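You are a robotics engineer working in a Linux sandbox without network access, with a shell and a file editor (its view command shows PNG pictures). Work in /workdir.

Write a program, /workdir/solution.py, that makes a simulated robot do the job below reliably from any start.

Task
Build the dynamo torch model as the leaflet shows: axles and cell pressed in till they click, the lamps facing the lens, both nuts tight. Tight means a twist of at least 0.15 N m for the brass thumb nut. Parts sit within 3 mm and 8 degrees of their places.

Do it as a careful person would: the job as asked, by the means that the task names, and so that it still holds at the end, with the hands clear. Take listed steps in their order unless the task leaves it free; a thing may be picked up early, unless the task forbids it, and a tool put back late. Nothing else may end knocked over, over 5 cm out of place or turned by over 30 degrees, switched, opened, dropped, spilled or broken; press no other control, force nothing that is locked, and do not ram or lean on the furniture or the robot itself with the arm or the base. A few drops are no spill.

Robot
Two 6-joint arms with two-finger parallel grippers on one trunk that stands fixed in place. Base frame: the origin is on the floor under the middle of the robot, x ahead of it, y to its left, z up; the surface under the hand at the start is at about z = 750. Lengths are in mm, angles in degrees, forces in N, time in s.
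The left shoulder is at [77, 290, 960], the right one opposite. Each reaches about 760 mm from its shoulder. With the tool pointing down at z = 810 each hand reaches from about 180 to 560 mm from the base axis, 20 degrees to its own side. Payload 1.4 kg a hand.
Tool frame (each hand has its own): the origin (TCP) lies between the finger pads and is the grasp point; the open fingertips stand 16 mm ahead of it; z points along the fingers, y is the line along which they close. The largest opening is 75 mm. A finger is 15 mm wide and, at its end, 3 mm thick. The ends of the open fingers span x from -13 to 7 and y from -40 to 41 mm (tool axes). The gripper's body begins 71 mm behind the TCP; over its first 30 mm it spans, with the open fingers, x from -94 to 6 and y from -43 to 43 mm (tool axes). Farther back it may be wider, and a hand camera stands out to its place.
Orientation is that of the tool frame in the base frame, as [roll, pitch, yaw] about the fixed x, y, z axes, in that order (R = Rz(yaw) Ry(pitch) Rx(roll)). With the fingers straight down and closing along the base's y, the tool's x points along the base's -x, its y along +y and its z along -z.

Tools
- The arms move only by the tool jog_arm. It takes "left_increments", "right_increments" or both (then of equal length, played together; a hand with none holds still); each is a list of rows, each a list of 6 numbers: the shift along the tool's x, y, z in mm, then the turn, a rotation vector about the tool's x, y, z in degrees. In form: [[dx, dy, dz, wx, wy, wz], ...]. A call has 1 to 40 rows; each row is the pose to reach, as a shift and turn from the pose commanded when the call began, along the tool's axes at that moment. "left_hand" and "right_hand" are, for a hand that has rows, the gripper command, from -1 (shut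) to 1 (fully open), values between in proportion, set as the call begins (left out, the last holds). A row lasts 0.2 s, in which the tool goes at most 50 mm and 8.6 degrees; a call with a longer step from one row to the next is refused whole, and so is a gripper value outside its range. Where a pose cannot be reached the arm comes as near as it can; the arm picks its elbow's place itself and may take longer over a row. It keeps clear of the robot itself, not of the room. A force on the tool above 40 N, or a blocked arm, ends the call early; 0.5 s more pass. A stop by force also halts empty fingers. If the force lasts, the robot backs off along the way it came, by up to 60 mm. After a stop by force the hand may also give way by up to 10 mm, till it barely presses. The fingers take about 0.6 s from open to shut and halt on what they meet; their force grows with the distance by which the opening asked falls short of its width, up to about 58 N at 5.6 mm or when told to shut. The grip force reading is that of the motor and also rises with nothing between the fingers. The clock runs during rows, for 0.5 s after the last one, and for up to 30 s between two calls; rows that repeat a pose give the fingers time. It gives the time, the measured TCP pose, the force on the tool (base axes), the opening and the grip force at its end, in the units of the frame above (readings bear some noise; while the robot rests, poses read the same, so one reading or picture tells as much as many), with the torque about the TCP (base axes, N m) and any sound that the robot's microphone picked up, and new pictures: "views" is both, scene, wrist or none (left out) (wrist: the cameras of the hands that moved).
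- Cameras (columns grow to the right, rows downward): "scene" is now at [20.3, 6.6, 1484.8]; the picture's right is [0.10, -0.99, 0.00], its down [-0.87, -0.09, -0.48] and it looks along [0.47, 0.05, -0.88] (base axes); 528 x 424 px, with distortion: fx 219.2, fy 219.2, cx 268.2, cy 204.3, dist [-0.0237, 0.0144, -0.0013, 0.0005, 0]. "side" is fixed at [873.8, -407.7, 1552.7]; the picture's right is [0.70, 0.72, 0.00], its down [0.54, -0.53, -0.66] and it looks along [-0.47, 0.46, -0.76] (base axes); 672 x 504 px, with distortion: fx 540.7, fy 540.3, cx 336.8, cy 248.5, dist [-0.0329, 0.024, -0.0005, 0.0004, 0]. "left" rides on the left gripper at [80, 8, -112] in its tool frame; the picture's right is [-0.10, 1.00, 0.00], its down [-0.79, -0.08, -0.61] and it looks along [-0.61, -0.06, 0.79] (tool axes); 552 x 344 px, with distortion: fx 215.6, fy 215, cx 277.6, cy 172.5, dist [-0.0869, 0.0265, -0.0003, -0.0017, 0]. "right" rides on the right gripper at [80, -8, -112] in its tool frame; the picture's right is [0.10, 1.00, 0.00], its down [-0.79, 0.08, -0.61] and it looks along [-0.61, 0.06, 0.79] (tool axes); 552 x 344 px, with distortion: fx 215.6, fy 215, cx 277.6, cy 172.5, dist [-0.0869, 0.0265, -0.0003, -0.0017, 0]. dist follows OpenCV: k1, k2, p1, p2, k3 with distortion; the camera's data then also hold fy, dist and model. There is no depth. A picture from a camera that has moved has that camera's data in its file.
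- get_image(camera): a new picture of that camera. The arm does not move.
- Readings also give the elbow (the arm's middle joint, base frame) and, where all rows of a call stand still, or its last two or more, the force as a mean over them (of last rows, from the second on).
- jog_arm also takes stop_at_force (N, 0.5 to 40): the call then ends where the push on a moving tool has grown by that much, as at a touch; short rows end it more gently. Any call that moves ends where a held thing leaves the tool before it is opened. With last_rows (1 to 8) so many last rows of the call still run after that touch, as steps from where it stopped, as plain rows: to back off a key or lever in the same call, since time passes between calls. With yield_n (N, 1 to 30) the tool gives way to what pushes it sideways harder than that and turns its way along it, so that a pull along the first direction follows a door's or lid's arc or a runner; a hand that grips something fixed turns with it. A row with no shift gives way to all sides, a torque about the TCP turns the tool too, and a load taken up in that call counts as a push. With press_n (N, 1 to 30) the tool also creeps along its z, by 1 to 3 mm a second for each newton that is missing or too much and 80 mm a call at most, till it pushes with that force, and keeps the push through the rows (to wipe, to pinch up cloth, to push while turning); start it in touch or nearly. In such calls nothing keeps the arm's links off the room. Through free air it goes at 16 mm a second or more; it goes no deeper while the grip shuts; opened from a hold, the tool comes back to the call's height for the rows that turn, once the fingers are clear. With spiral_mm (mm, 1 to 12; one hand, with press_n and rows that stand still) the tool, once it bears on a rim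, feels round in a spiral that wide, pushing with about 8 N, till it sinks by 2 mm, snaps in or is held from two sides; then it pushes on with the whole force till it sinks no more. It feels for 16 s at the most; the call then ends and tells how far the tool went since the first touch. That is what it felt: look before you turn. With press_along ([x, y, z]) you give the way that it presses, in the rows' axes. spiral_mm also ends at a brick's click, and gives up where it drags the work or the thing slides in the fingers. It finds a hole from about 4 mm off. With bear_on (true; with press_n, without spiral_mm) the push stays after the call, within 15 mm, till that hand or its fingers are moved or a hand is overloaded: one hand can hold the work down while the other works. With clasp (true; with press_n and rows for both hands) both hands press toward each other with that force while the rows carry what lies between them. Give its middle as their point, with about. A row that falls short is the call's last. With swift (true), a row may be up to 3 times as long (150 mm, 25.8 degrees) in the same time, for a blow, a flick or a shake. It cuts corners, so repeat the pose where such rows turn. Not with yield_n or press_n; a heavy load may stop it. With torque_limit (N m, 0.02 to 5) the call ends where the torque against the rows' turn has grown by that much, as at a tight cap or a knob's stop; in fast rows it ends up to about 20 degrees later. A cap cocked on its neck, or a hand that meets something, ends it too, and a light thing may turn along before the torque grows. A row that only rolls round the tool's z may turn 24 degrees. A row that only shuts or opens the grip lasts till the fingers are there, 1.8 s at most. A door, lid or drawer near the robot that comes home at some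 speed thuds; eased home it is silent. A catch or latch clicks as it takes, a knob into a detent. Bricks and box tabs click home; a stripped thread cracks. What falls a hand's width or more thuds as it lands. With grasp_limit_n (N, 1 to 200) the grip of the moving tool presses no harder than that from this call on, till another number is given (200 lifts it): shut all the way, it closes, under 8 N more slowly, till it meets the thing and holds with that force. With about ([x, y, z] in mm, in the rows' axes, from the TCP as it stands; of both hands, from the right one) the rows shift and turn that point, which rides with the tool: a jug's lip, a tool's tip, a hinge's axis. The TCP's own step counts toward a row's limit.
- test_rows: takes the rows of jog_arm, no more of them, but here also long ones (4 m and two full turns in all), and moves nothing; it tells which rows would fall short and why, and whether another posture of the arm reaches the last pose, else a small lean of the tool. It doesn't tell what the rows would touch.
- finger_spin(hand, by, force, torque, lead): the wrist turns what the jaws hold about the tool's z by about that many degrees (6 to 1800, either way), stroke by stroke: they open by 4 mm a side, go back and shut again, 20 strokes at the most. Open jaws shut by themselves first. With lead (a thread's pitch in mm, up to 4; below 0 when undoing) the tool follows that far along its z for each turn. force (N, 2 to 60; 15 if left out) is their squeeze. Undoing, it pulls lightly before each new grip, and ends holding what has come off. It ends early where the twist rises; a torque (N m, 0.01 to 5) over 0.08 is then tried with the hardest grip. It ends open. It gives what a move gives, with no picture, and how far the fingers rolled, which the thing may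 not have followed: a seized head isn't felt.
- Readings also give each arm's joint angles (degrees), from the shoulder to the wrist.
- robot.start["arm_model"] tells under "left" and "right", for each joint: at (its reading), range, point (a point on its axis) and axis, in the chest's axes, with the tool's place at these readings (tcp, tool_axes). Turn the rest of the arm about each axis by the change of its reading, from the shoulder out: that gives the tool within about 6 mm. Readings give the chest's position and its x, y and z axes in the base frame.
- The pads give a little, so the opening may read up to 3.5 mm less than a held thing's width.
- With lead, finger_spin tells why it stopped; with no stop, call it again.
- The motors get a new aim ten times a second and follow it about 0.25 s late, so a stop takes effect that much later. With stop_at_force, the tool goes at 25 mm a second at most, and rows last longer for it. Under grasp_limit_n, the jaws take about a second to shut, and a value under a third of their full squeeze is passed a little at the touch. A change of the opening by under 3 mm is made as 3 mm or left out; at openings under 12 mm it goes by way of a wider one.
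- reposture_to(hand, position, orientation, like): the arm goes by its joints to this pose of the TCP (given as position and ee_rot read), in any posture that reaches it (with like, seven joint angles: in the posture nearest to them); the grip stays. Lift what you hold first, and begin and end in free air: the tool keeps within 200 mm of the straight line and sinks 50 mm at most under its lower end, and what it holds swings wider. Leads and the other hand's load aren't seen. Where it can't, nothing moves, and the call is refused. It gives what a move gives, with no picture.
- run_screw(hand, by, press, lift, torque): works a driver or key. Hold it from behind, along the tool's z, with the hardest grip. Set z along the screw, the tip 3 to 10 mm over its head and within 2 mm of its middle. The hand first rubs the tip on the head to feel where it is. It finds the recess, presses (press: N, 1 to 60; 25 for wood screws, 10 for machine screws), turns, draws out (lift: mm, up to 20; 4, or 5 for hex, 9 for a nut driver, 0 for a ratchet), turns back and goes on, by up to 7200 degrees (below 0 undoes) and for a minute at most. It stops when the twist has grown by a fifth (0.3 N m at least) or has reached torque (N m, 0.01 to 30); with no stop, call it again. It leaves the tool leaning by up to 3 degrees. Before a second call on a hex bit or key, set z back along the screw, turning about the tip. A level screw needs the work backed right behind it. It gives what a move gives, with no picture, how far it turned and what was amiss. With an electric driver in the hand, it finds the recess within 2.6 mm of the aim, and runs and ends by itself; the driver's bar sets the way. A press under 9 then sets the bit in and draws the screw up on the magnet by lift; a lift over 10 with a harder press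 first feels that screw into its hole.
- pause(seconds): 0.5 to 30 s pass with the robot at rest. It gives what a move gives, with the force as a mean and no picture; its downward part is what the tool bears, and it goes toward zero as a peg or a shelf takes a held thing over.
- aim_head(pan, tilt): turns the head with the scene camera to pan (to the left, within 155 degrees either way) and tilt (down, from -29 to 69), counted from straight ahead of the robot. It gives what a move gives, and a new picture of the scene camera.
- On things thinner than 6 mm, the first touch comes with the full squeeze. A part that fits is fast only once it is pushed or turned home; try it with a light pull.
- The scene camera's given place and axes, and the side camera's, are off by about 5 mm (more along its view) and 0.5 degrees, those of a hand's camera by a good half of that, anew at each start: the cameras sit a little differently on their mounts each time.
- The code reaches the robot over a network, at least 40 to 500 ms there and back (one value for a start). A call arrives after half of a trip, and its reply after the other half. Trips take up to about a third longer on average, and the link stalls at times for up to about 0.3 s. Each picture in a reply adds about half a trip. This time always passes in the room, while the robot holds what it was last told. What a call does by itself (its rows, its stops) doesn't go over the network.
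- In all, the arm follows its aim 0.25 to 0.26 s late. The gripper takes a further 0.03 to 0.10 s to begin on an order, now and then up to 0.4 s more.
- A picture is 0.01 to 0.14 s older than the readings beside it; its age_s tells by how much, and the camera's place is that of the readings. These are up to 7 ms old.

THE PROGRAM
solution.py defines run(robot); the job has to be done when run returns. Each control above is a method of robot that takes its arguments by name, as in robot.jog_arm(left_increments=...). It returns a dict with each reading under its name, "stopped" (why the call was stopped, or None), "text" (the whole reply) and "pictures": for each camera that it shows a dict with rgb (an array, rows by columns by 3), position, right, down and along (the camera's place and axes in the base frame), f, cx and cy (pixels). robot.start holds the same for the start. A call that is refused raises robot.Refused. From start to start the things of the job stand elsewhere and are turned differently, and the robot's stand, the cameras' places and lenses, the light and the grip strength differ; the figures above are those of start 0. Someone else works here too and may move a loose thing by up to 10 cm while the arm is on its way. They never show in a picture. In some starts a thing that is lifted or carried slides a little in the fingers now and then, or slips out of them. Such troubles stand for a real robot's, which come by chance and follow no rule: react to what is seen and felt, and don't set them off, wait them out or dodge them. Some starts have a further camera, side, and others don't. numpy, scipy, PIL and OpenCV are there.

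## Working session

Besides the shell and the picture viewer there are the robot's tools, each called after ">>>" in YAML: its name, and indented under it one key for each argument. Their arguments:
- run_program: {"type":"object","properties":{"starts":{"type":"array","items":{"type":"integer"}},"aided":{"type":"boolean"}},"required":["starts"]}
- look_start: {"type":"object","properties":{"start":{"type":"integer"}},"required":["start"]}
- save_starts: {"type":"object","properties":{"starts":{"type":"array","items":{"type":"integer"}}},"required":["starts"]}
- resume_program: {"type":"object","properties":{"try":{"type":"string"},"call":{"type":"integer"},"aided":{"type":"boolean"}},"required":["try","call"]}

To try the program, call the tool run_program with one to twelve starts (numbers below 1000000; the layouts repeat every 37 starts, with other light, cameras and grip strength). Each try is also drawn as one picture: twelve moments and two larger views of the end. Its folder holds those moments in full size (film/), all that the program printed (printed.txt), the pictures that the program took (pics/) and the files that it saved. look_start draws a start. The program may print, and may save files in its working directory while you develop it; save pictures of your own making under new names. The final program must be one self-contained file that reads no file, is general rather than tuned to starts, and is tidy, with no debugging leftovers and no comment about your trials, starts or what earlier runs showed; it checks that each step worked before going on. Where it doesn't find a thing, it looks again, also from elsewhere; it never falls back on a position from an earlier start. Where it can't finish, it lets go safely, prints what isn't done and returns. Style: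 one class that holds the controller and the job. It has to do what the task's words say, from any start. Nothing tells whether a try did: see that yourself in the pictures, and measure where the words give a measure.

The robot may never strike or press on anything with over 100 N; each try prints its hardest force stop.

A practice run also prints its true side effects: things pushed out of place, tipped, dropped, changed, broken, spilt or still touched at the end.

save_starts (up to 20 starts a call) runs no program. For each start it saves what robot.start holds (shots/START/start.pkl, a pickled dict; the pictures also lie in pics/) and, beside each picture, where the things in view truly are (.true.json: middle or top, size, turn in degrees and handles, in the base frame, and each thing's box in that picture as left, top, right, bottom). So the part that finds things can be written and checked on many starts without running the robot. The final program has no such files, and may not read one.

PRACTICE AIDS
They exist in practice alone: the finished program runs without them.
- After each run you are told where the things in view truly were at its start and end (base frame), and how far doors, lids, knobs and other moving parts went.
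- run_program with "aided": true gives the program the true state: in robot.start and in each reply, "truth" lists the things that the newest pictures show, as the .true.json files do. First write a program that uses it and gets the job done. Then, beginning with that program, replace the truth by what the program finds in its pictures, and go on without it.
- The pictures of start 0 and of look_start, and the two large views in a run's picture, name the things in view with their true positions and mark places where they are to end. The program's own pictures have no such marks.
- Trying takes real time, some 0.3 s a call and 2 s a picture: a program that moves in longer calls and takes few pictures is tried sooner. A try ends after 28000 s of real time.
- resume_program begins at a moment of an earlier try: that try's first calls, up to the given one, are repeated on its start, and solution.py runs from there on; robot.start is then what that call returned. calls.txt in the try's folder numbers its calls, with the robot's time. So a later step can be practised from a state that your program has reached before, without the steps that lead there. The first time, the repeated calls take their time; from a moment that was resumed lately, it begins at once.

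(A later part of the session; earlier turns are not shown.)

```bash
cd /workdir; cat solution.py; echo ----; cat devjob.py; echo ----; cat lg.sh; echo; wc -l src/*.py; ls runs | tail -20
```

```text
import os; os.environ['OPENBLAS_NUM_THREADS']='1'
exec(open('/workdir/devjob.py').read())
CAP=42
def probe(b):
    rng=np.random.default_rng(5); out=[]
    for hand in HANDS:
        arm=b.arms[hand]; N=60000
        axes=spin(Z,rng.uniform(-180,180,N))@spin(Y,-rng.uniform(-30,70,N))@spin(X,rng.uniform(-15,15,N))@DOWN
        P=frames(np.c_[rng.uniform(170,400,N),rng.uniform(-200,460,N)*arm.side,rng.uniform(775,960,N)],axes)
        q=backward(arm.chain,P); P=P[np.minimum(q-arm.chain.limits[:,0],arm.chain.limits[:,1]-q).min(1)>4]
        maps=height_map(placed([STAND],np.eye(4))+placed(COLUMNS,np.eye(4)))
        g=hand_points(40); P=P[clearance(maps,arm.chain,P,g,TIGHT)>0]
        P=P[clearance(maps,arm.chain,P,g,(50,50,55,80))<0][:130]
        for p in P:
            s=inverse(b.read(hand))@p
            try: t=b.robot.r.test_rows(**{hand+'_increments':[np.r_[s[:3,3],turn_of(s)].round(2).tolist()]})['text']
            except b.robot.Refused as e: t='REFUSED '+str(e)
            out.append((hand,p,t))
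    pickle.dump(out,open('probe.pkl','wb'))
def run(robot):
    b=warm(robot)
    if START==23: guarded(b,lambda:probe(b))
    tolerant(b,skip=range(0,10) if START in (8,29,36,22) else range(11,19))
----
exec(open('/workdir/devrun.py').read())
exec(open('/workdir/dev.py').read().split('from mont import mont')[1].split('def save')[0])
import builtins,resource
CAP=115
NAMES={'lever':'toothed lever','coil':'copper coil','white pinion':'short white pinion','flywheel':'model flywheel','sleeve':'spacer sleeve','switch':'red switch block','reflector':'model reflector','lens':'model lens','cover':'clear cover','axle':'steel axle'}
def print(*a,**k):
    if 'file' in k: builtins.print(*a,**k)
    elif not str(a[0]).startswith('Setback'): builtins.print(*a)
class Counting:
    def __init__(s,robot,n=0): s.r=robot; s.n=n; s.start=robot.start; s.Refused=robot.Refused; s.truth={}; s.until=time.time()+60*CAP
    def __getattr__(s,k):
        def call(**a):
            if time.time()>s.until: raise KeyboardInterrupt('wall cap')
            try: out=getattr(s.r,k)(**a)
            except s.Refused as e: LOG('   #%d REFUSED'%s.n,k,str(e)[:200]); raise
            s.n+=1
            with open('calls.pkl','ab') as f: pickle.dump((s.n,k,a,{x:y for x,y in out.items() if x not in('pictures','arm_model')}),f)
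            for t in out.get('truth',[]): s.truth[t['name']]=(s.n,t)
            if out.get('stopped') or 'heard' in out['text'] or 'reach' in out['text']:
                LOG('   #%d %s t%.0f'%(s.n,k,out['t']),{x:y for x,y in a.items() if 'incr' not in x and x!='press_along'},'|',' / '.join(l for l in out['text'].split('\n') if not l.startswith(('left_','right_','chest','head','t:')) and 'joints allow' not in l)[:260])
            return out
        return call
class B(TorchBuilder):
    last_landing=None
    def shot(s,name,view,items,p,r=70):
        rr=max(8,int(r*215/length(view.pose[:3,3]-p)))
        try: im=draw(view,items,120/rr,around_pt(view,p,rr))
        except Exception: return
        cv2.putText(im,'%d %s'%(s.robot.n,name),(2,12),0,.45,(0,0,255)); os.makedirs('dbg',exist_ok=True); cv2.imwrite('dbg/%04d_%s.jpg'%(s.robot.n,name.replace(' ','_')),im)
    def save(s,**x): os.makedirs('st',exist_ok=True); dump(s,'st/s%04d.pkl'%s.robot.n,**x)
    def take_stock(s,views):
        s.save(views=[slim(Record(**{**vars(v),'solids':[]})) for v in views]); os.rename('st/s%04d.pkl'%s.robot.n,'st/v%04d.pkl'%s.robot.n)
        super().take_stock(views); LOG('#%d STOCK missing'%s.robot.n,[p.kind.name for p in s.missing()])
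    def fit_part(s,step):
        s.save(); LOG(time.strftime('%H:%M'),'#%d t%.0f cpu%.0f STEP %d %s try %d'%(s.robot.n,s.reply['t'],time.process_time(),[x is step for x in s.steps].index(True),step.kind.name,s.setbacks))
        super().fit_part(step)
    def insert(s,way,step): s.save(); super().insert(way,step)
    def plan(s,step): s.t0=time.process_time(); return super().plan(step)
    def true_of(s,kind,p):
        T=[t for t in s.reply.get('truth',[]) if NAMES.get(kind.name,kind.name) in t['name']]
        return [(t['centre'],t.get('tilt',0)) for t in T if length(np.array(t['centre'])-p)<60]
    def note(s,what,**f):
        f=Record(**f); n='#%d'%s.robot.n
        if what=='found': (not f.fits or f.fits[0].merit<SURE) and LOG('found',f.kind.name,[round(float(x.merit),2) for x in f.fits],f.fits and desc(f.kind,f.fits[0]))
        elif what=='holder': f.fit.merit<.7 and LOG('holder',f.kind.name,'%.2f'%f.fit.merit)
        elif what=='inspected':
            LOG('  ',n,'inspected',f.kind.name,desc(f.kind,f.fit))
            for k,v in enumerate(f.views[:3]): s.shot('insp%d '%k+f.kind.name,v,[(f.kind.shape,f.fit.pose,f.around)],carry(f.fit.pose,f.kind.middle),f.kind.radius+12)
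        elif what=='plan':
            w=f.way; g=grips_of(w.part.kind); G=g.poses[w.index]
            LOG(n,'PLAN',w.part.kind.name,w.hand,'SEAT' if w.seats else 'RELAY%d (direct %.1f)'%(len(f.rests),f.direct),'merit %.1f w%.0f'%(w.merit,g.widths[w.index]),'pitch %.0f -> %.0f'%(angle_between((w.start@G)[:3,2],-Z),angle_between((w.end@G)[:3,2],-Z)),'tcp',G[:3,3].round(),'from',w.start[:3,3].round(),'to',w.end[:3,3].round(),'cpu %.1f'%(time.process_time()-s.t0))
        elif what=='engaged': LOG('    ENGAGED',f.count)
        elif what=='lean':
            top=carry(f.fit.pose,54*Z); T=[t for t in s.reply.get('truth',[]) if 'axle' in t['name'] and length(np.array(t['centre'][:2])-top[:2])<25]
            LOG('  ',n,'lean %.2f'%f.fit.share,(top-carry(s.case@f.axle.step.seat,54*Z))[:2],'tilt %.1f'%angle_between(f.fit.pose[:3,2],Z),[t.get('tilt',0) for t in T])
            for k,v in enumerate(f.views): s.shot('lean%d'%k,v,[(AXLE.shape,f.fit.pose,f.around)],top-15*Z,25)
        elif what=='slid' or what=='clicked': LOG('   ',what,f.offset.round(1),s.reply[f.hand+'_wrist_force'],'load %.1f'%s.load(f.hand))
        elif what=='straight': LOG('    straight',f.miss.round(1))
        elif what=='landed': s.last_landing=(s.reply[f.hand+'_wrist_force'][2],round(float(s.load(f.hand)),1),s.robot.n)
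        elif what=='peck': LOG('    peck aim',f.aim[[0,1,5]].round(1),'at',f.offset[[0,1,2,5]].round(1),s.last_landing)
        elif what=='sight' or what=='verify':
            m=carry(f.fit.pose,f.part.kind.middle)
            LOG('  ',n,what,'m%.2f'%f.fit.merit,gap(f.fit.pose,f.part.pose).round(1),s.true_of(f.part.kind,m)); s.shot(what+' '+f.part.kind.name,f.view,[(f.part.kind.shape,f.fit.pose,f.around)],m,f.part.kind.radius+15)
        elif what=='closed': LOG('  ',n,'closed',s.opening(f.way.hand),s.reply[f.way.hand+'_grasp_force'])
        elif what=='grip': LOG('  ',n,'grip %.2f n%.0f'%(f.fit.share,f.fit.count),gap(inverse(f.pinch)@f.fit.pose,np.eye(4)).round(1),'slid %.2f'%f.slid.share,gap(inverse(f.pinch)@f.slid.pose,np.eye(4)).round(1) if f.slid.share>f.fit.share+.08 else ''); s.shot('grip',f.view,[(f.shape,f.fit.pose,s.solids())],f.fit.pose[:3,3],55)
        elif what=='case':
            if f.fit.share<.6 or length(f.change)>2:
                LOG('  ',n,'case %.2f'%f.fit.share,f.change.round(1)); s.shot('case',f.view,[(f.shape,f.fit.pose,[])],carry(f.fit.pose,FLOOR*Z),170)
        elif what=='pressed': LOG('  ',n,'pressed',f.miss.round(1),s.last_landing)
        elif what=='twists': LOG('  ',n,'twists',np.round(f.twists[2:],2))
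        elif what=='setback': LOG(n,'SETBACK',f.trouble)
        elif what=='settle': f.count>=6 and LOG('    settle',f.count,f.miss.round(1))
def guarded(b,action):
    try: action()
    except (Exception,KeyboardInterrupt): LOG(traceback.format_exc()); builtins.print(traceback.format_exc()[-200:])
    LOG('END #%d t%.0f cpu%.0f rss%.0f'%(b.robot.n,b.reply['t'],time.process_time(),resource.getrusage(0).ru_maxrss/1000))
def whole(robot):
    b=B(Counting(robot)); guarded(b,b.build)
def resume(robot,path):
    return load(B,'/workdir/runs/'+path,Counting(robot,int(path[-8:-4])))
def go_on(b,last=99):
    def rest():
        for k,step in enumerate(b.steps):
            if k<=last and not step.done and not b.persist(b.fit_part,step): break
        b.save(); b.persist(b.clear_hands); builtins.print('undone',[k for k,s in enumerate(b.steps) if not s.done])
    guarded(b,rest)

NEEDS={3:[1],4:[0],5:[2],6:[3],7:[4],8:[6],16:[14,15],17:[16],18:[16]}
def tolerant(b,tries=6,skip=()):
    def attempt(action,*a):
        for b.setbacks in range(tries):
            try:
                if b.setbacks: b.draw_back()
                action(*a); return True
            except (Setback,b.robot.Refused) as e: LOG('#%d SETBACK'%b.robot.n,e)
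            except Exception: LOG('#%d SETBACK BUG'%b.robot.n,traceback.format_exc()); return False
    def job():
        if b.case is not None or attempt(b.prepare):
            for k,step in enumerate(b.steps):
                if k in skip or step.done or not all(b.steps[j].done for j in NEEDS.get(k,())): continue
                if not attempt(b.fit_part,step):
                    LOG('#%d GAVE UP'%b.robot.n,k,step.kind.name); b.save(); attempt(b.draw_back); attempt(b.clear_hands)
        attempt(b.clear_hands); b.save()
    guarded(b,job); builtins.print('undone',[k for k,s in enumerate(b.steps) if not s.done])
START=int(os.getcwd().split('start')[-1]) if '_start' in os.getcwd() else None
def warm(robot,run='044',cls=None):
    """the state after the stock of an earlier run of this start, at time 0"""
    f=sorted(glob.glob('/workdir/runs/%s_start%d/st/s*.pkl'%(run,START)))[0]
    b=load(cls or B,f,Counting(robot)); b.setbacks=0
    for hand,arm in b.arms.items(): arm.strain=np.zeros(6); arm.command=b.read(hand)
    for hand,arm in b.arms.items(): b.follow(hand,np.linspace(b.angles(hand),backward(arm.chain,b.park_pose(hand)),40))
    return b

def calls(run):
    out=[]
    with open('/workdir/runs/%s/calls.pkl'%run,'rb') as f:
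        try:
            while True: out.append(pickle.load(f))
        except EOFError: return out
----
#!/bin/bash
# lg.sh RUN START FROM TO : log lines between call numbers
awk -v a=$3 -v b=$4 '{ if (match($0,/#[0-9]+/)) n=substr($0,RSTART+1,RLENGTH-1)+0; if (n>=a && n<=b) print }' /workdir/runs/$1_start$2/log.txt | cut -c1-${5:-230}

   251 src/a_geometry.py
   151 src/b_arm.py
   115 src/c_fit.py
   206 src/d_models.py
    64 src/e_find.py
   101 src/f_space.py
   237 src/g_parts.py
   119 src/g_plan.py
   358 src/h_robot.py
   155 src/i_stock.py
   424 src/j_job.py
    77 src/k_main.py
     3 src/z_note.py
  2261 total
044_start36
044_start4
044_start5
044_start7
044_start8
045_start4
045_start5
045_start7
046_start0
046_start10
046_start13
046_start17
046_start22
046_start23
046_start29
046_start36
046_start4
046_start5
046_start7
046_start8
```

```bash
cd /workdir; cat src/h_robot.py
```

```text
# ---------------------------------------------------------------- the controller and the job

ON_LEVEL = (10, 10, 0.01, 0.01, 0.01, 3)
SURE, DOUBTFUL = 0.8, 0.45
UP_WAY, SIDE_WAYS, ROUND_WAY = np.array([(0, 0, 1, 0, 0, 0), (1, 1, 0, 1, 1, 1), (0, 0, 0, 0, 0, 1)], float)
GUESSES = np.random.default_rng(1).normal(size=(900, 6)) * np.linspace(0.5, 1.8, 900)[:, None] * (1, 1, 1, 1, 1, 0.6)
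HUB_POSTURE = np.array([0.0, 5.0, 100.0, 60.0, 90.0, 0.0])
STIFFNESS = np.radians([80, 80, 80, 10, 10, 10])
ROWS_PER_DEGREE = np.array([0.3, 0.3, 0.2, 0.125, 0.125, 0.125])
TIGHT_TWIST, AIMED_TWIST = 0.22, 0.33


class Setback(Exception):
    """A step did not work out; it may be tried again."""


class TorchBuilder:
    """Calibrates both arms on the case, finds the parts and fits them in the leaflet's order."""

    def __init__(self, robot):
        self.robot, self.reply = robot, robot.start
        self.arms = {hand: self.make_arm(hand) for hand in HANDS}
        self.case = self.board = self.maps = self.sky = None
        self.clicked, self.case_lost, self.setbacks, self.dice = False, False, 0, np.random.default_rng(0)
        self.steps, self.parts = [make_step(*entry) for entry in LEAFLET], []

    def make_arm(self, hand):
        read = self.read(hand)
        return Record(chain=make_chain(self.robot.start, hand), errors=USUAL_ERRORS, slack=0.0, part=None,
                      strain=np.zeros(6),
                      mount=inverse(read) @ make_view(self.robot.start["pictures"][hand]).pose,
                      side=1 if hand == "left" else -1, doubt=45.0, gain=np.ones(3, np.float32))

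    # ------------------------------------------------------------ readings

    def read(self, hand):
        axes = Rotation.from_euler("xyz", self.reply[hand + "_ee_rot"], degrees=True).as_matrix()
        return frame(self.reply[hand + "_position"], axes)

    def angles(self, hand):
        return backward(self.arms[hand].chain, self.read(hand))

    def tool(self, hand):
        """The tool's true pose."""
        arm = self.arms[hand]
        return true_tool(arm.chain, arm.errors, self.angles(hand), arm.slack)

    def opening(self, hand):
        return self.reply[hand + "_gripper_width"]

    def look(self, hand):
        """A new picture of a wrist camera, with its true pose."""
        arm = self.arms[hand]
        self.reply = {**self.reply, **self.robot.get_image(camera=hand)}
        view, tool = make_view(self.reply["pictures"][hand]), self.tool(hand)
        view.pose, view.gain = tool @ nudge(arm.mount, arm.errors[MOUNT]), arm.gain
        view.hidden = hand_mask(view, tool, self.opening(hand) + 3 * (arm.part is not None))
        view.solids = [] if arm.part is None else placed(arm.part.kind.shape, tool @ arm.part.grip)
        return view

    # ------------------------------------------------------------ the room

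    def solids(self, without=None):
        """All that is known to be on the table."""
        found = placed(BOARD, self.board) + placed(CASE, self.case)
        for part in self.parts:
            if part is not without and part.pose is not None and part.hand is None:
                found += placed(part.kind.shape, part.pose)
        return found

    def furniture(self):
        foot = foot_of(np.mean([arm.errors for arm in self.arms.values()], 0))
        return placed(CLUTTER, self.board) + placed([STAND], foot)

    def map_room(self, without=None):
        """Maps the height of things, and how high the hands must travel: what is missing could stand anywhere."""
        solids = self.solids(without) + self.furniture() + placed(COLUMNS, np.eye(4))
        self.maps = self.sky = height_map(solids)
        if self.missing() or self.case_lost:
            self.sky = height_map(solids + placed([BLANKET], shifted(self.board, 40 * self.case_lost * Z)))

    # ------------------------------------------------------------ moving

    def send(self, hand, path, **options):
        """One call that turns the motors' aims by as much as it takes from the present angles through a path.

        What the motors fall short by adds to the arm's strain, which a stop takes away.
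        """
        arm, before = self.arms[hand], self.angles(hand)
        aims = forward(arm.chain, np.vstack([before, path]) + arm.strain)[0]
        steps = inverse(aims[0]) @ aims[1:]
        rows = np.c_[steps[:, :3, 3], turn_of(steps)]
        self.reply = self.robot.jog_arm(**{hand + "_increments": rows.round(3).tolist()}, **options)
        text, after, swings = self.reply["text"], self.angles(hand), np.array(path)[:, 0]
        self.clicked |= "snap" in text or "click" in text
        arm.strain = (arm.strain + path[-1] - after) * (not self.reply["stopped"] and "out of reach" not in text)
        for swing in np.diff(np.r_[before[0], swings[np.abs(swings - swings[-1]) > 0.5], after[0]]):
            arm.slack = np.clip(arm.slack + swing / USUAL_ERRORS[PLAY], -1, 1)
        part = arm.part
        if part is not None and self.opening(hand) < part.width - 4:
            part.pose, part.hand, part.last, arm.part = None, None, self.tool(hand)[:3, 3], None
            raise Setback(f"the {part.kind.name} slipped out of the fingers")
        if self.reply["stopped"] and "torque_limit" not in options:
            raise Setback(f"the {hand} arm was stopped: {self.reply['stopped']}")

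    def follow(self, hand, path, stride=30.0, **options):
        """Moves through a dense path of motor angles, in rows of even length."""
        chain, path = self.arms[hand].chain, np.vstack([self.angles(hand), path])
        poses = forward(chain, path)[0]
        turns = length(turn_of(poses[1:, :3, :3] @ poses[:-1, :3, :3].transpose(0, 2, 1)))
        far = np.cumsum(np.maximum(length(np.diff(poses[:, :3, 3], axis=0)) / stride, turns / 7.5))
        marks = np.linspace(0, far[-1], int(far[-1]) + 2)[1:]
        aims = np.stack([np.interp(marks, np.r_[0, far], column) for column in path.T], 1)
        for rows in np.array_split(aims, 1 + len(aims) // 39):
            self.send(hand, [*rows, rows[-1]], **options)
            if self.reply["stopped"]:
                break
            if length(gap(forward(chain, rows[-1])[0], self.read(hand))[:3]) > 18:
                raise Setback(f"the {hand} arm fell short")

    def set_jaws(self, hand, opening):
        self.send(hand, [self.angles(hand)], **{hand + "_hand": float(np.clip(opening / 37.5 - 1, -1, 1))})

    def motors_for(self, hand, poses):
        """The motor angles for true poses close by."""
        arm = self.arms[hand]
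        here = motor_angles(arm.chain, arm.errors, self.tool(hand))
        return self.angles(hand) + motor_angles(arm.chain, arm.errors, np.array(poses)) - here

    def glide(self, hand, goal, stride=10.0, **options):
        """Goes straight to a true pose close by."""
        start = self.tool(hand)
        path = [nudge(start, share * gap(goal, start)) for share in np.linspace(0, 1, 7)[1:]]
        self.follow(hand, self.motors_for(hand, path), stride, **options)

    def load_points(self, hand):
        part = self.arms[hand].part
        return () if part is None else carry(part.grip, part.kind.points)

    def route(self, hand, goal):
        """A path of motor angles to a true pose that rises just enough to clear everything, if there is one."""
        arm, start, groups = self.arms[hand], self.tool(hand), hand_points(self.opening(hand), self.load_points(hand))

        def headroom(angles):
            return clearance(self.sky, arm.chain, true_tool(arm.chain, arm.errors, angles), groups, ROOMY) - arm.doubt

        def exits(pose):
            """The ways straight up from a pose that end in free room, or else the highest one."""
            poses = shifted(pose, np.arange(0, 200, 5.0)[:, None] * Z)
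            reachable = np.cumprod(np.r_[True, joint_room(arm.chain, arm.errors, poses[1:]) > 0.5]).sum()
            angles = motor_angles(arm.chain, arm.errors, poses[:reachable])
            room = headroom(angles)
            free = np.flatnonzero(room > 7)[::4]
            return [(angles[:k + 1], room[k]) for k in (free if len(free) else [room.argmax()])]

        def line(*corners):
            return np.vstack([np.linspace(a, b, 2 + int(np.abs(b - a).max() / 1.5)) for a, b in zip(corners, corners[1:])])

        pairs = sorted(((up, down) for up in exits(start) for down in exits(goal)), key=lambda p: len(p[0][0]) + len(p[1][0]))
        for detour in (False, True):
            for (up, first), (down, last) in pairs:
                hubs = [np.r_[end[-1][0], HUB_POSTURE[1:]] for end in (up, down)]
                for between in ([(hubs[0] + hubs[1]) / 2], hubs) if detour else ([],):
                    across = line(up[-1], *between, down[-1])
                    climb = np.arange(len(across)) / (2 + self.setbacks)
                    needed = np.minimum(first + climb, max(last, -5 - arm.doubt) + climb[::-1])
                    if (headroom(across) > np.minimum(needed, 7) - 2).all():
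                        return np.vstack([up, across, down[::-1]])

    def travel(self, hand, goal):
        """Goes to a true pose, over everything on the table."""
        path = self.route(hand, goal)
        if path is None:
            raise Setback(f"no free way for the {hand} arm")
        self.follow(hand, path)
        self.arms[hand].strain = np.zeros(6)

    def visit(self, hand, poses):
        """Goes to the first of some poses that has a free way to it; returns its index."""
        for index, pose in enumerate(poses[:12]):
            path = self.route(hand, pose)
            if path is not None:
                self.follow(hand, path)
                return index

    def rise(self, hand, height, up=Z):
        """Goes straight up, as far as the joints allow."""
        arm = self.arms[hand]
        poses = shifted(self.tool(hand), np.linspace(0, height, 9)[1:, None] * up)
        reachable = np.cumprod(joint_room(arm.chain, arm.errors, poses) > 0.5).sum()
        self.glide(hand, poses[max(reachable - 1, 0)])

    def turn_motors(self, hand, *changes, rows=1):
        """Turns the motors by small angles in one call; what the tool bears on keeps it from getting there."""
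        path = [self.angles(hand)]
        for change in changes:
            count = max(rows, 1 + int(np.abs(change) @ ROWS_PER_DEGREE))
            path += list(path[-1] + np.outer(np.arange(1, count + 1) / count, change))
        self.send(hand, path[1:])

    def change_for(self, hand, step):
        return self.motors_for(hand, [nudge(self.tool(hand), step)])[0] - self.angles(hand)

    def ease(self, hand, lift=0.0):
        """Takes back the commands that the tool could not follow, so that it bears on nothing; then lifts it."""
        arm = self.arms[hand]
        self.turn_motors(hand, -arm.strain, self.change_for(hand, lift * UP_WAY))
        arm.strain = np.zeros(6)

    def settle(self, hand, goal, aside=0.8, upward=1.0, tries=9):
        """Corrects the soft arm's aim till the fingertips, and what they hold, rest where they should."""
        points = np.vstack([hand_points(30)[0], np.reshape(self.load_points(hand), (-1, 3))])
        for count in range(tries):
            miss = carry(goal, points) - carry(self.tool(hand), points)
            if length(miss / (aside, aside, upward)).max() < 1.2 + count / 8:
                break
            self.turn_motors(hand, self.change_for(hand, gap(goal, self.tool(hand))))
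        self.note("settle", miss=gap(goal, self.tool(hand)), count=count)

    def park_pose(self, hand):
        side = self.arms[hand].side
        return frame((290, 500 * side, 1000), turn(Z * 40 * side) @ DOWN)

    def viewpoints(self, hand, target, distance):
        """Free and reachable tool poses from which the wrist camera sees a point ahead of the fingers."""
        arm = self.arms[hand]
        slants = (11, 21) if arm.part is None else (2, 10)
        yaw, pitch, roll, slant = (values.ravel() for values in np.meshgrid(
            np.arange(-120, 121, 15), np.arange(-25, 51, 12.5), (-30, -15, 0, 15, 30), slants))
        axes = spin(Z, yaw + heading(target - arm.chain.points[0])) @ spin(Y, -pitch) @ spin(X, roll) @ DOWN
        poses = frames(target - (axes @ (arm.mount[:3, 3] + distance * spin(Y, -slant) @ Z)[..., None])[..., 0], axes)
        poses = poses[joint_room(arm.chain, arm.errors, poses) > 5]
        groups = hand_points(self.opening(hand), self.load_points(hand))
        return poses[clearance(self.sky, arm.chain, poses, groups, ROOMY) > 8 + arm.doubt]

    # ------------------------------------------------------------ getting to know the scene

    def overview(self):
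        """Finds the case and the board with the head camera."""
        for pan, tilt in ((10, 62), (25, 55), (-10, 55)):
            view = make_view(self.robot.aim_head(pan=pan, tilt=tilt)["pictures"]["scene"])
            case = find_case([view], (), ON_LEVEL)
            board = find_board(view, placed(CASE, case.pose) + placed([STAND], np.eye(4)))
            self.note("overview", view=view, case=case, board=board)
            if min(case.share, board.share) > 0.25:
                return case.pose, board.pose
        raise Setback("the case was not found")

    def calibrate(self, hand):
        """Learns an arm's errors from pictures of the case, taken in postures that differ as much as they can."""
        arm, sightings, visited = self.arms[hand], [], []
        for number in range(14):
            target = carry(self.case, ((0, -70, 70)[number % 3], 10, FLOOR))
            poses = self.viewpoints(hand, target, (310, 270, 230)[min(number // 3, 2)])
            eyes = unit(poses[:, :3] @ arm.mount[:, 3] - target)
            poses = poses[eyes[:, 2] > (0.85 if number < 2 else 0.65)]
            angles = motor_angles(arm.chain, arm.errors, poses)
            if visited:
                novelty = length((angles[:, None] - visited) * (1.5, 1.5, 1.5, 1, 1.3, 0.5)).min(1)
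                merit = np.minimum(novelty, 25 + 10 * number) - 0.05 * length(angles - visited[-1])
            else:
                merit = -poses[:, 2, 2]
            self.visit(hand, poses[np.argsort(-merit)])
            visited.append(self.angles(hand))
            view, around, spread = self.look(hand), placed(BOARD[:1], self.board), (15, 15, 15, 4, 4, 4)
            fit = fit_shape([view], CASE, self.case, spread, around, (10, 8, 6, 4, 3, 2, 2))
            if fit.share < 0.6:
                fit = max(fit, find_case([view], around, spread), key=lambda f: f.share)
            self.note("calibrate", view=view, fit=fit)
            if fit.share > 0.5:
                sightings.append(Record(angles=visited[-1], slack=arm.slack, seen=inverse(view.pose) @ fit.pose,
                                        place=self.case, view=view))
                arm.errors = fit_errors(arm.chain, arm.errors, arm.mount, sightings)
                arm.doubt = max(0, 40 - 8 * len(sightings))
        self.note("calibrated", hand=hand, sightings=sightings)
        if len(sightings) < 9 or np.median(length(sighting_misses(arm.chain, arm.errors, arm.mount, sightings))) > 1.5:
            raise Setback(f"the {hand} arm could not be calibrated")
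        views = [sighting.view for sighting in sightings]
        for view, sighting in zip(views, sightings):
            tool = true_tool(arm.chain, arm.errors, sighting.angles, sighting.slack)
            view.pose = tool @ nudge(arm.mount, arm.errors[MOUNT])
        arm.gain = board_gain(views, self.board, self.case)
        for view in views:
            view.gain = arm.gain
        return views

    def look_at(self, hand, target, distance, earlier=(), faces=None, around=()):
        """A picture of a point, from a direction that adds to the earlier pictures and shows one of the faces."""
        arm = self.arms[hand]
        poses = self.viewpoints(hand, target, distance)
        eyes = poses[:, :3] @ arm.mount[:, 3]
        free = ~blocked(*self.furniture()[-1], eyes, target[None], 12)[:, 0]
        if not free.any():
            return None
        poses, sights = poses[free], unit(eyes[free] - target)
        moves = np.abs(motor_angles(arm.chain, arm.errors, poses) - self.angles(hand)).max(1)
        merit = -0.5 * np.abs(np.degrees(np.arccos(sights[:, 2])) - 35) - 0.1 * moves
        merit -= 40 * np.isfinite(cast(around, target, sights)[0])
        if earlier:
            known = unit(np.array([view.pose[:3, 3] for view in earlier]) - target)
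            merit += np.minimum(np.degrees(np.arccos(np.clip(sights @ known.T, -1, 1))).min(1), 50)
        if faces is not None:
            merit += 60 * np.minimum(np.abs(sights @ faces), 0.7)
        merit += self.dice.normal(size=len(merit)) * min(self.setbacks, 3) * 3
        return None if self.visit(hand, poses[np.argsort(-merit)]) is None else self.look(hand)

    def survey(self, hand, spots):
        """Pictures that show each of the spots from several directions, as far as the arm can."""
        arm, views, targets = self.arms[hand], [self.look(hand)], []
        for spot in spots:
            if not targets or length(np.array(targets) - spot).min() > 100:
                targets.append(spot)
        poses = np.vstack([self.viewpoints(hand, target, 250)[::2] for target in targets])
        angles, cameras = motor_angles(arm.chain, arm.errors, poses), poses @ arm.mount
        sights = spots - cameras[:, None, :3, 3]
        local, lens = sights @ cameras[:, :3, :3], Record(**{**vars(views[0]), "pose": np.eye(4)})
        worth = (in_sight(lens, project(lens, local), 25) & (unit(local)[..., 2] > 0.72) & (unit(sights)[..., 2] < -0.65)
                 & ~blocked(*self.furniture()[-1], cameras[:, :3, 3], spots, 8)) * np.minimum(270 / length(sights), 1) ** 3
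        need, sights = np.where(worth.sum(0) > 0, 3.0, 0), unit(sights)
        while len(poses) and len(views) < 20:
            gain = np.minimum(worth, need) @ need
            effort = 1 + np.abs(angles - self.angles(hand)).max(1) / 200 + self.dice.random(len(gain)) * self.setbacks / 4
            order = np.argsort(-gain / effort)
            reached = self.visit(hand, poses[order]) if gain[order[0]] > 2 + len(spots) / 30 else None
            if reached is None:
                break
            best = order[reached]
            views.append(self.look(hand))
            need = np.maximum(need - worth[best], 0)
            worth = worth * np.where(worth[best] > 0.3, np.minimum(length(sights - sights[best]) / 0.5, 1), 1)
        return views

    def spots(self, hand):
        """Places where a part could lie, on a hand's side of the table."""
        grid = carry(self.board, make_grid((15, 8), (210, 437), 35).reshape(-1, 3))
        grid = grid[(carry(inverse(self.board), grid)[:, 1] * self.arms[hand].side > -20)]
        return np.c_[grid[:, :2], height_at(self.ground(), grid) + 8]

    def get_bearings(self):
        """Calibrates both arms while the case stands still, and returns pictures of the whole board."""
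        for hand, arm in self.arms.items():
            self.follow(hand, np.linspace(self.angles(hand), backward(arm.chain, self.park_pose(hand)), 40))
        self.case, self.board = self.overview()
        self.parts = [Record(kind=step.kind, pose=None, last=None, step=None, hand=None, grip=None, way=None,
                             width=0.0, checked=True, inspected=False, level=True, certain=True, failures=0,
                             stations=[]) for step in self.steps]
        self.map_room()
        views = []
        for hand in HANDS:
            views += self.calibrate(hand) + self.survey(hand, self.spots(hand))
            self.travel(hand, self.park_pose(hand))
        if length(gap(self.overview()[0], self.case)) > 2:
            raise Setback("the case was moved")
        self.board = fit_shape(views[::2], BOARD, self.board, ON_LEVEL, placed(CASE, self.case)).pose
        return views
```

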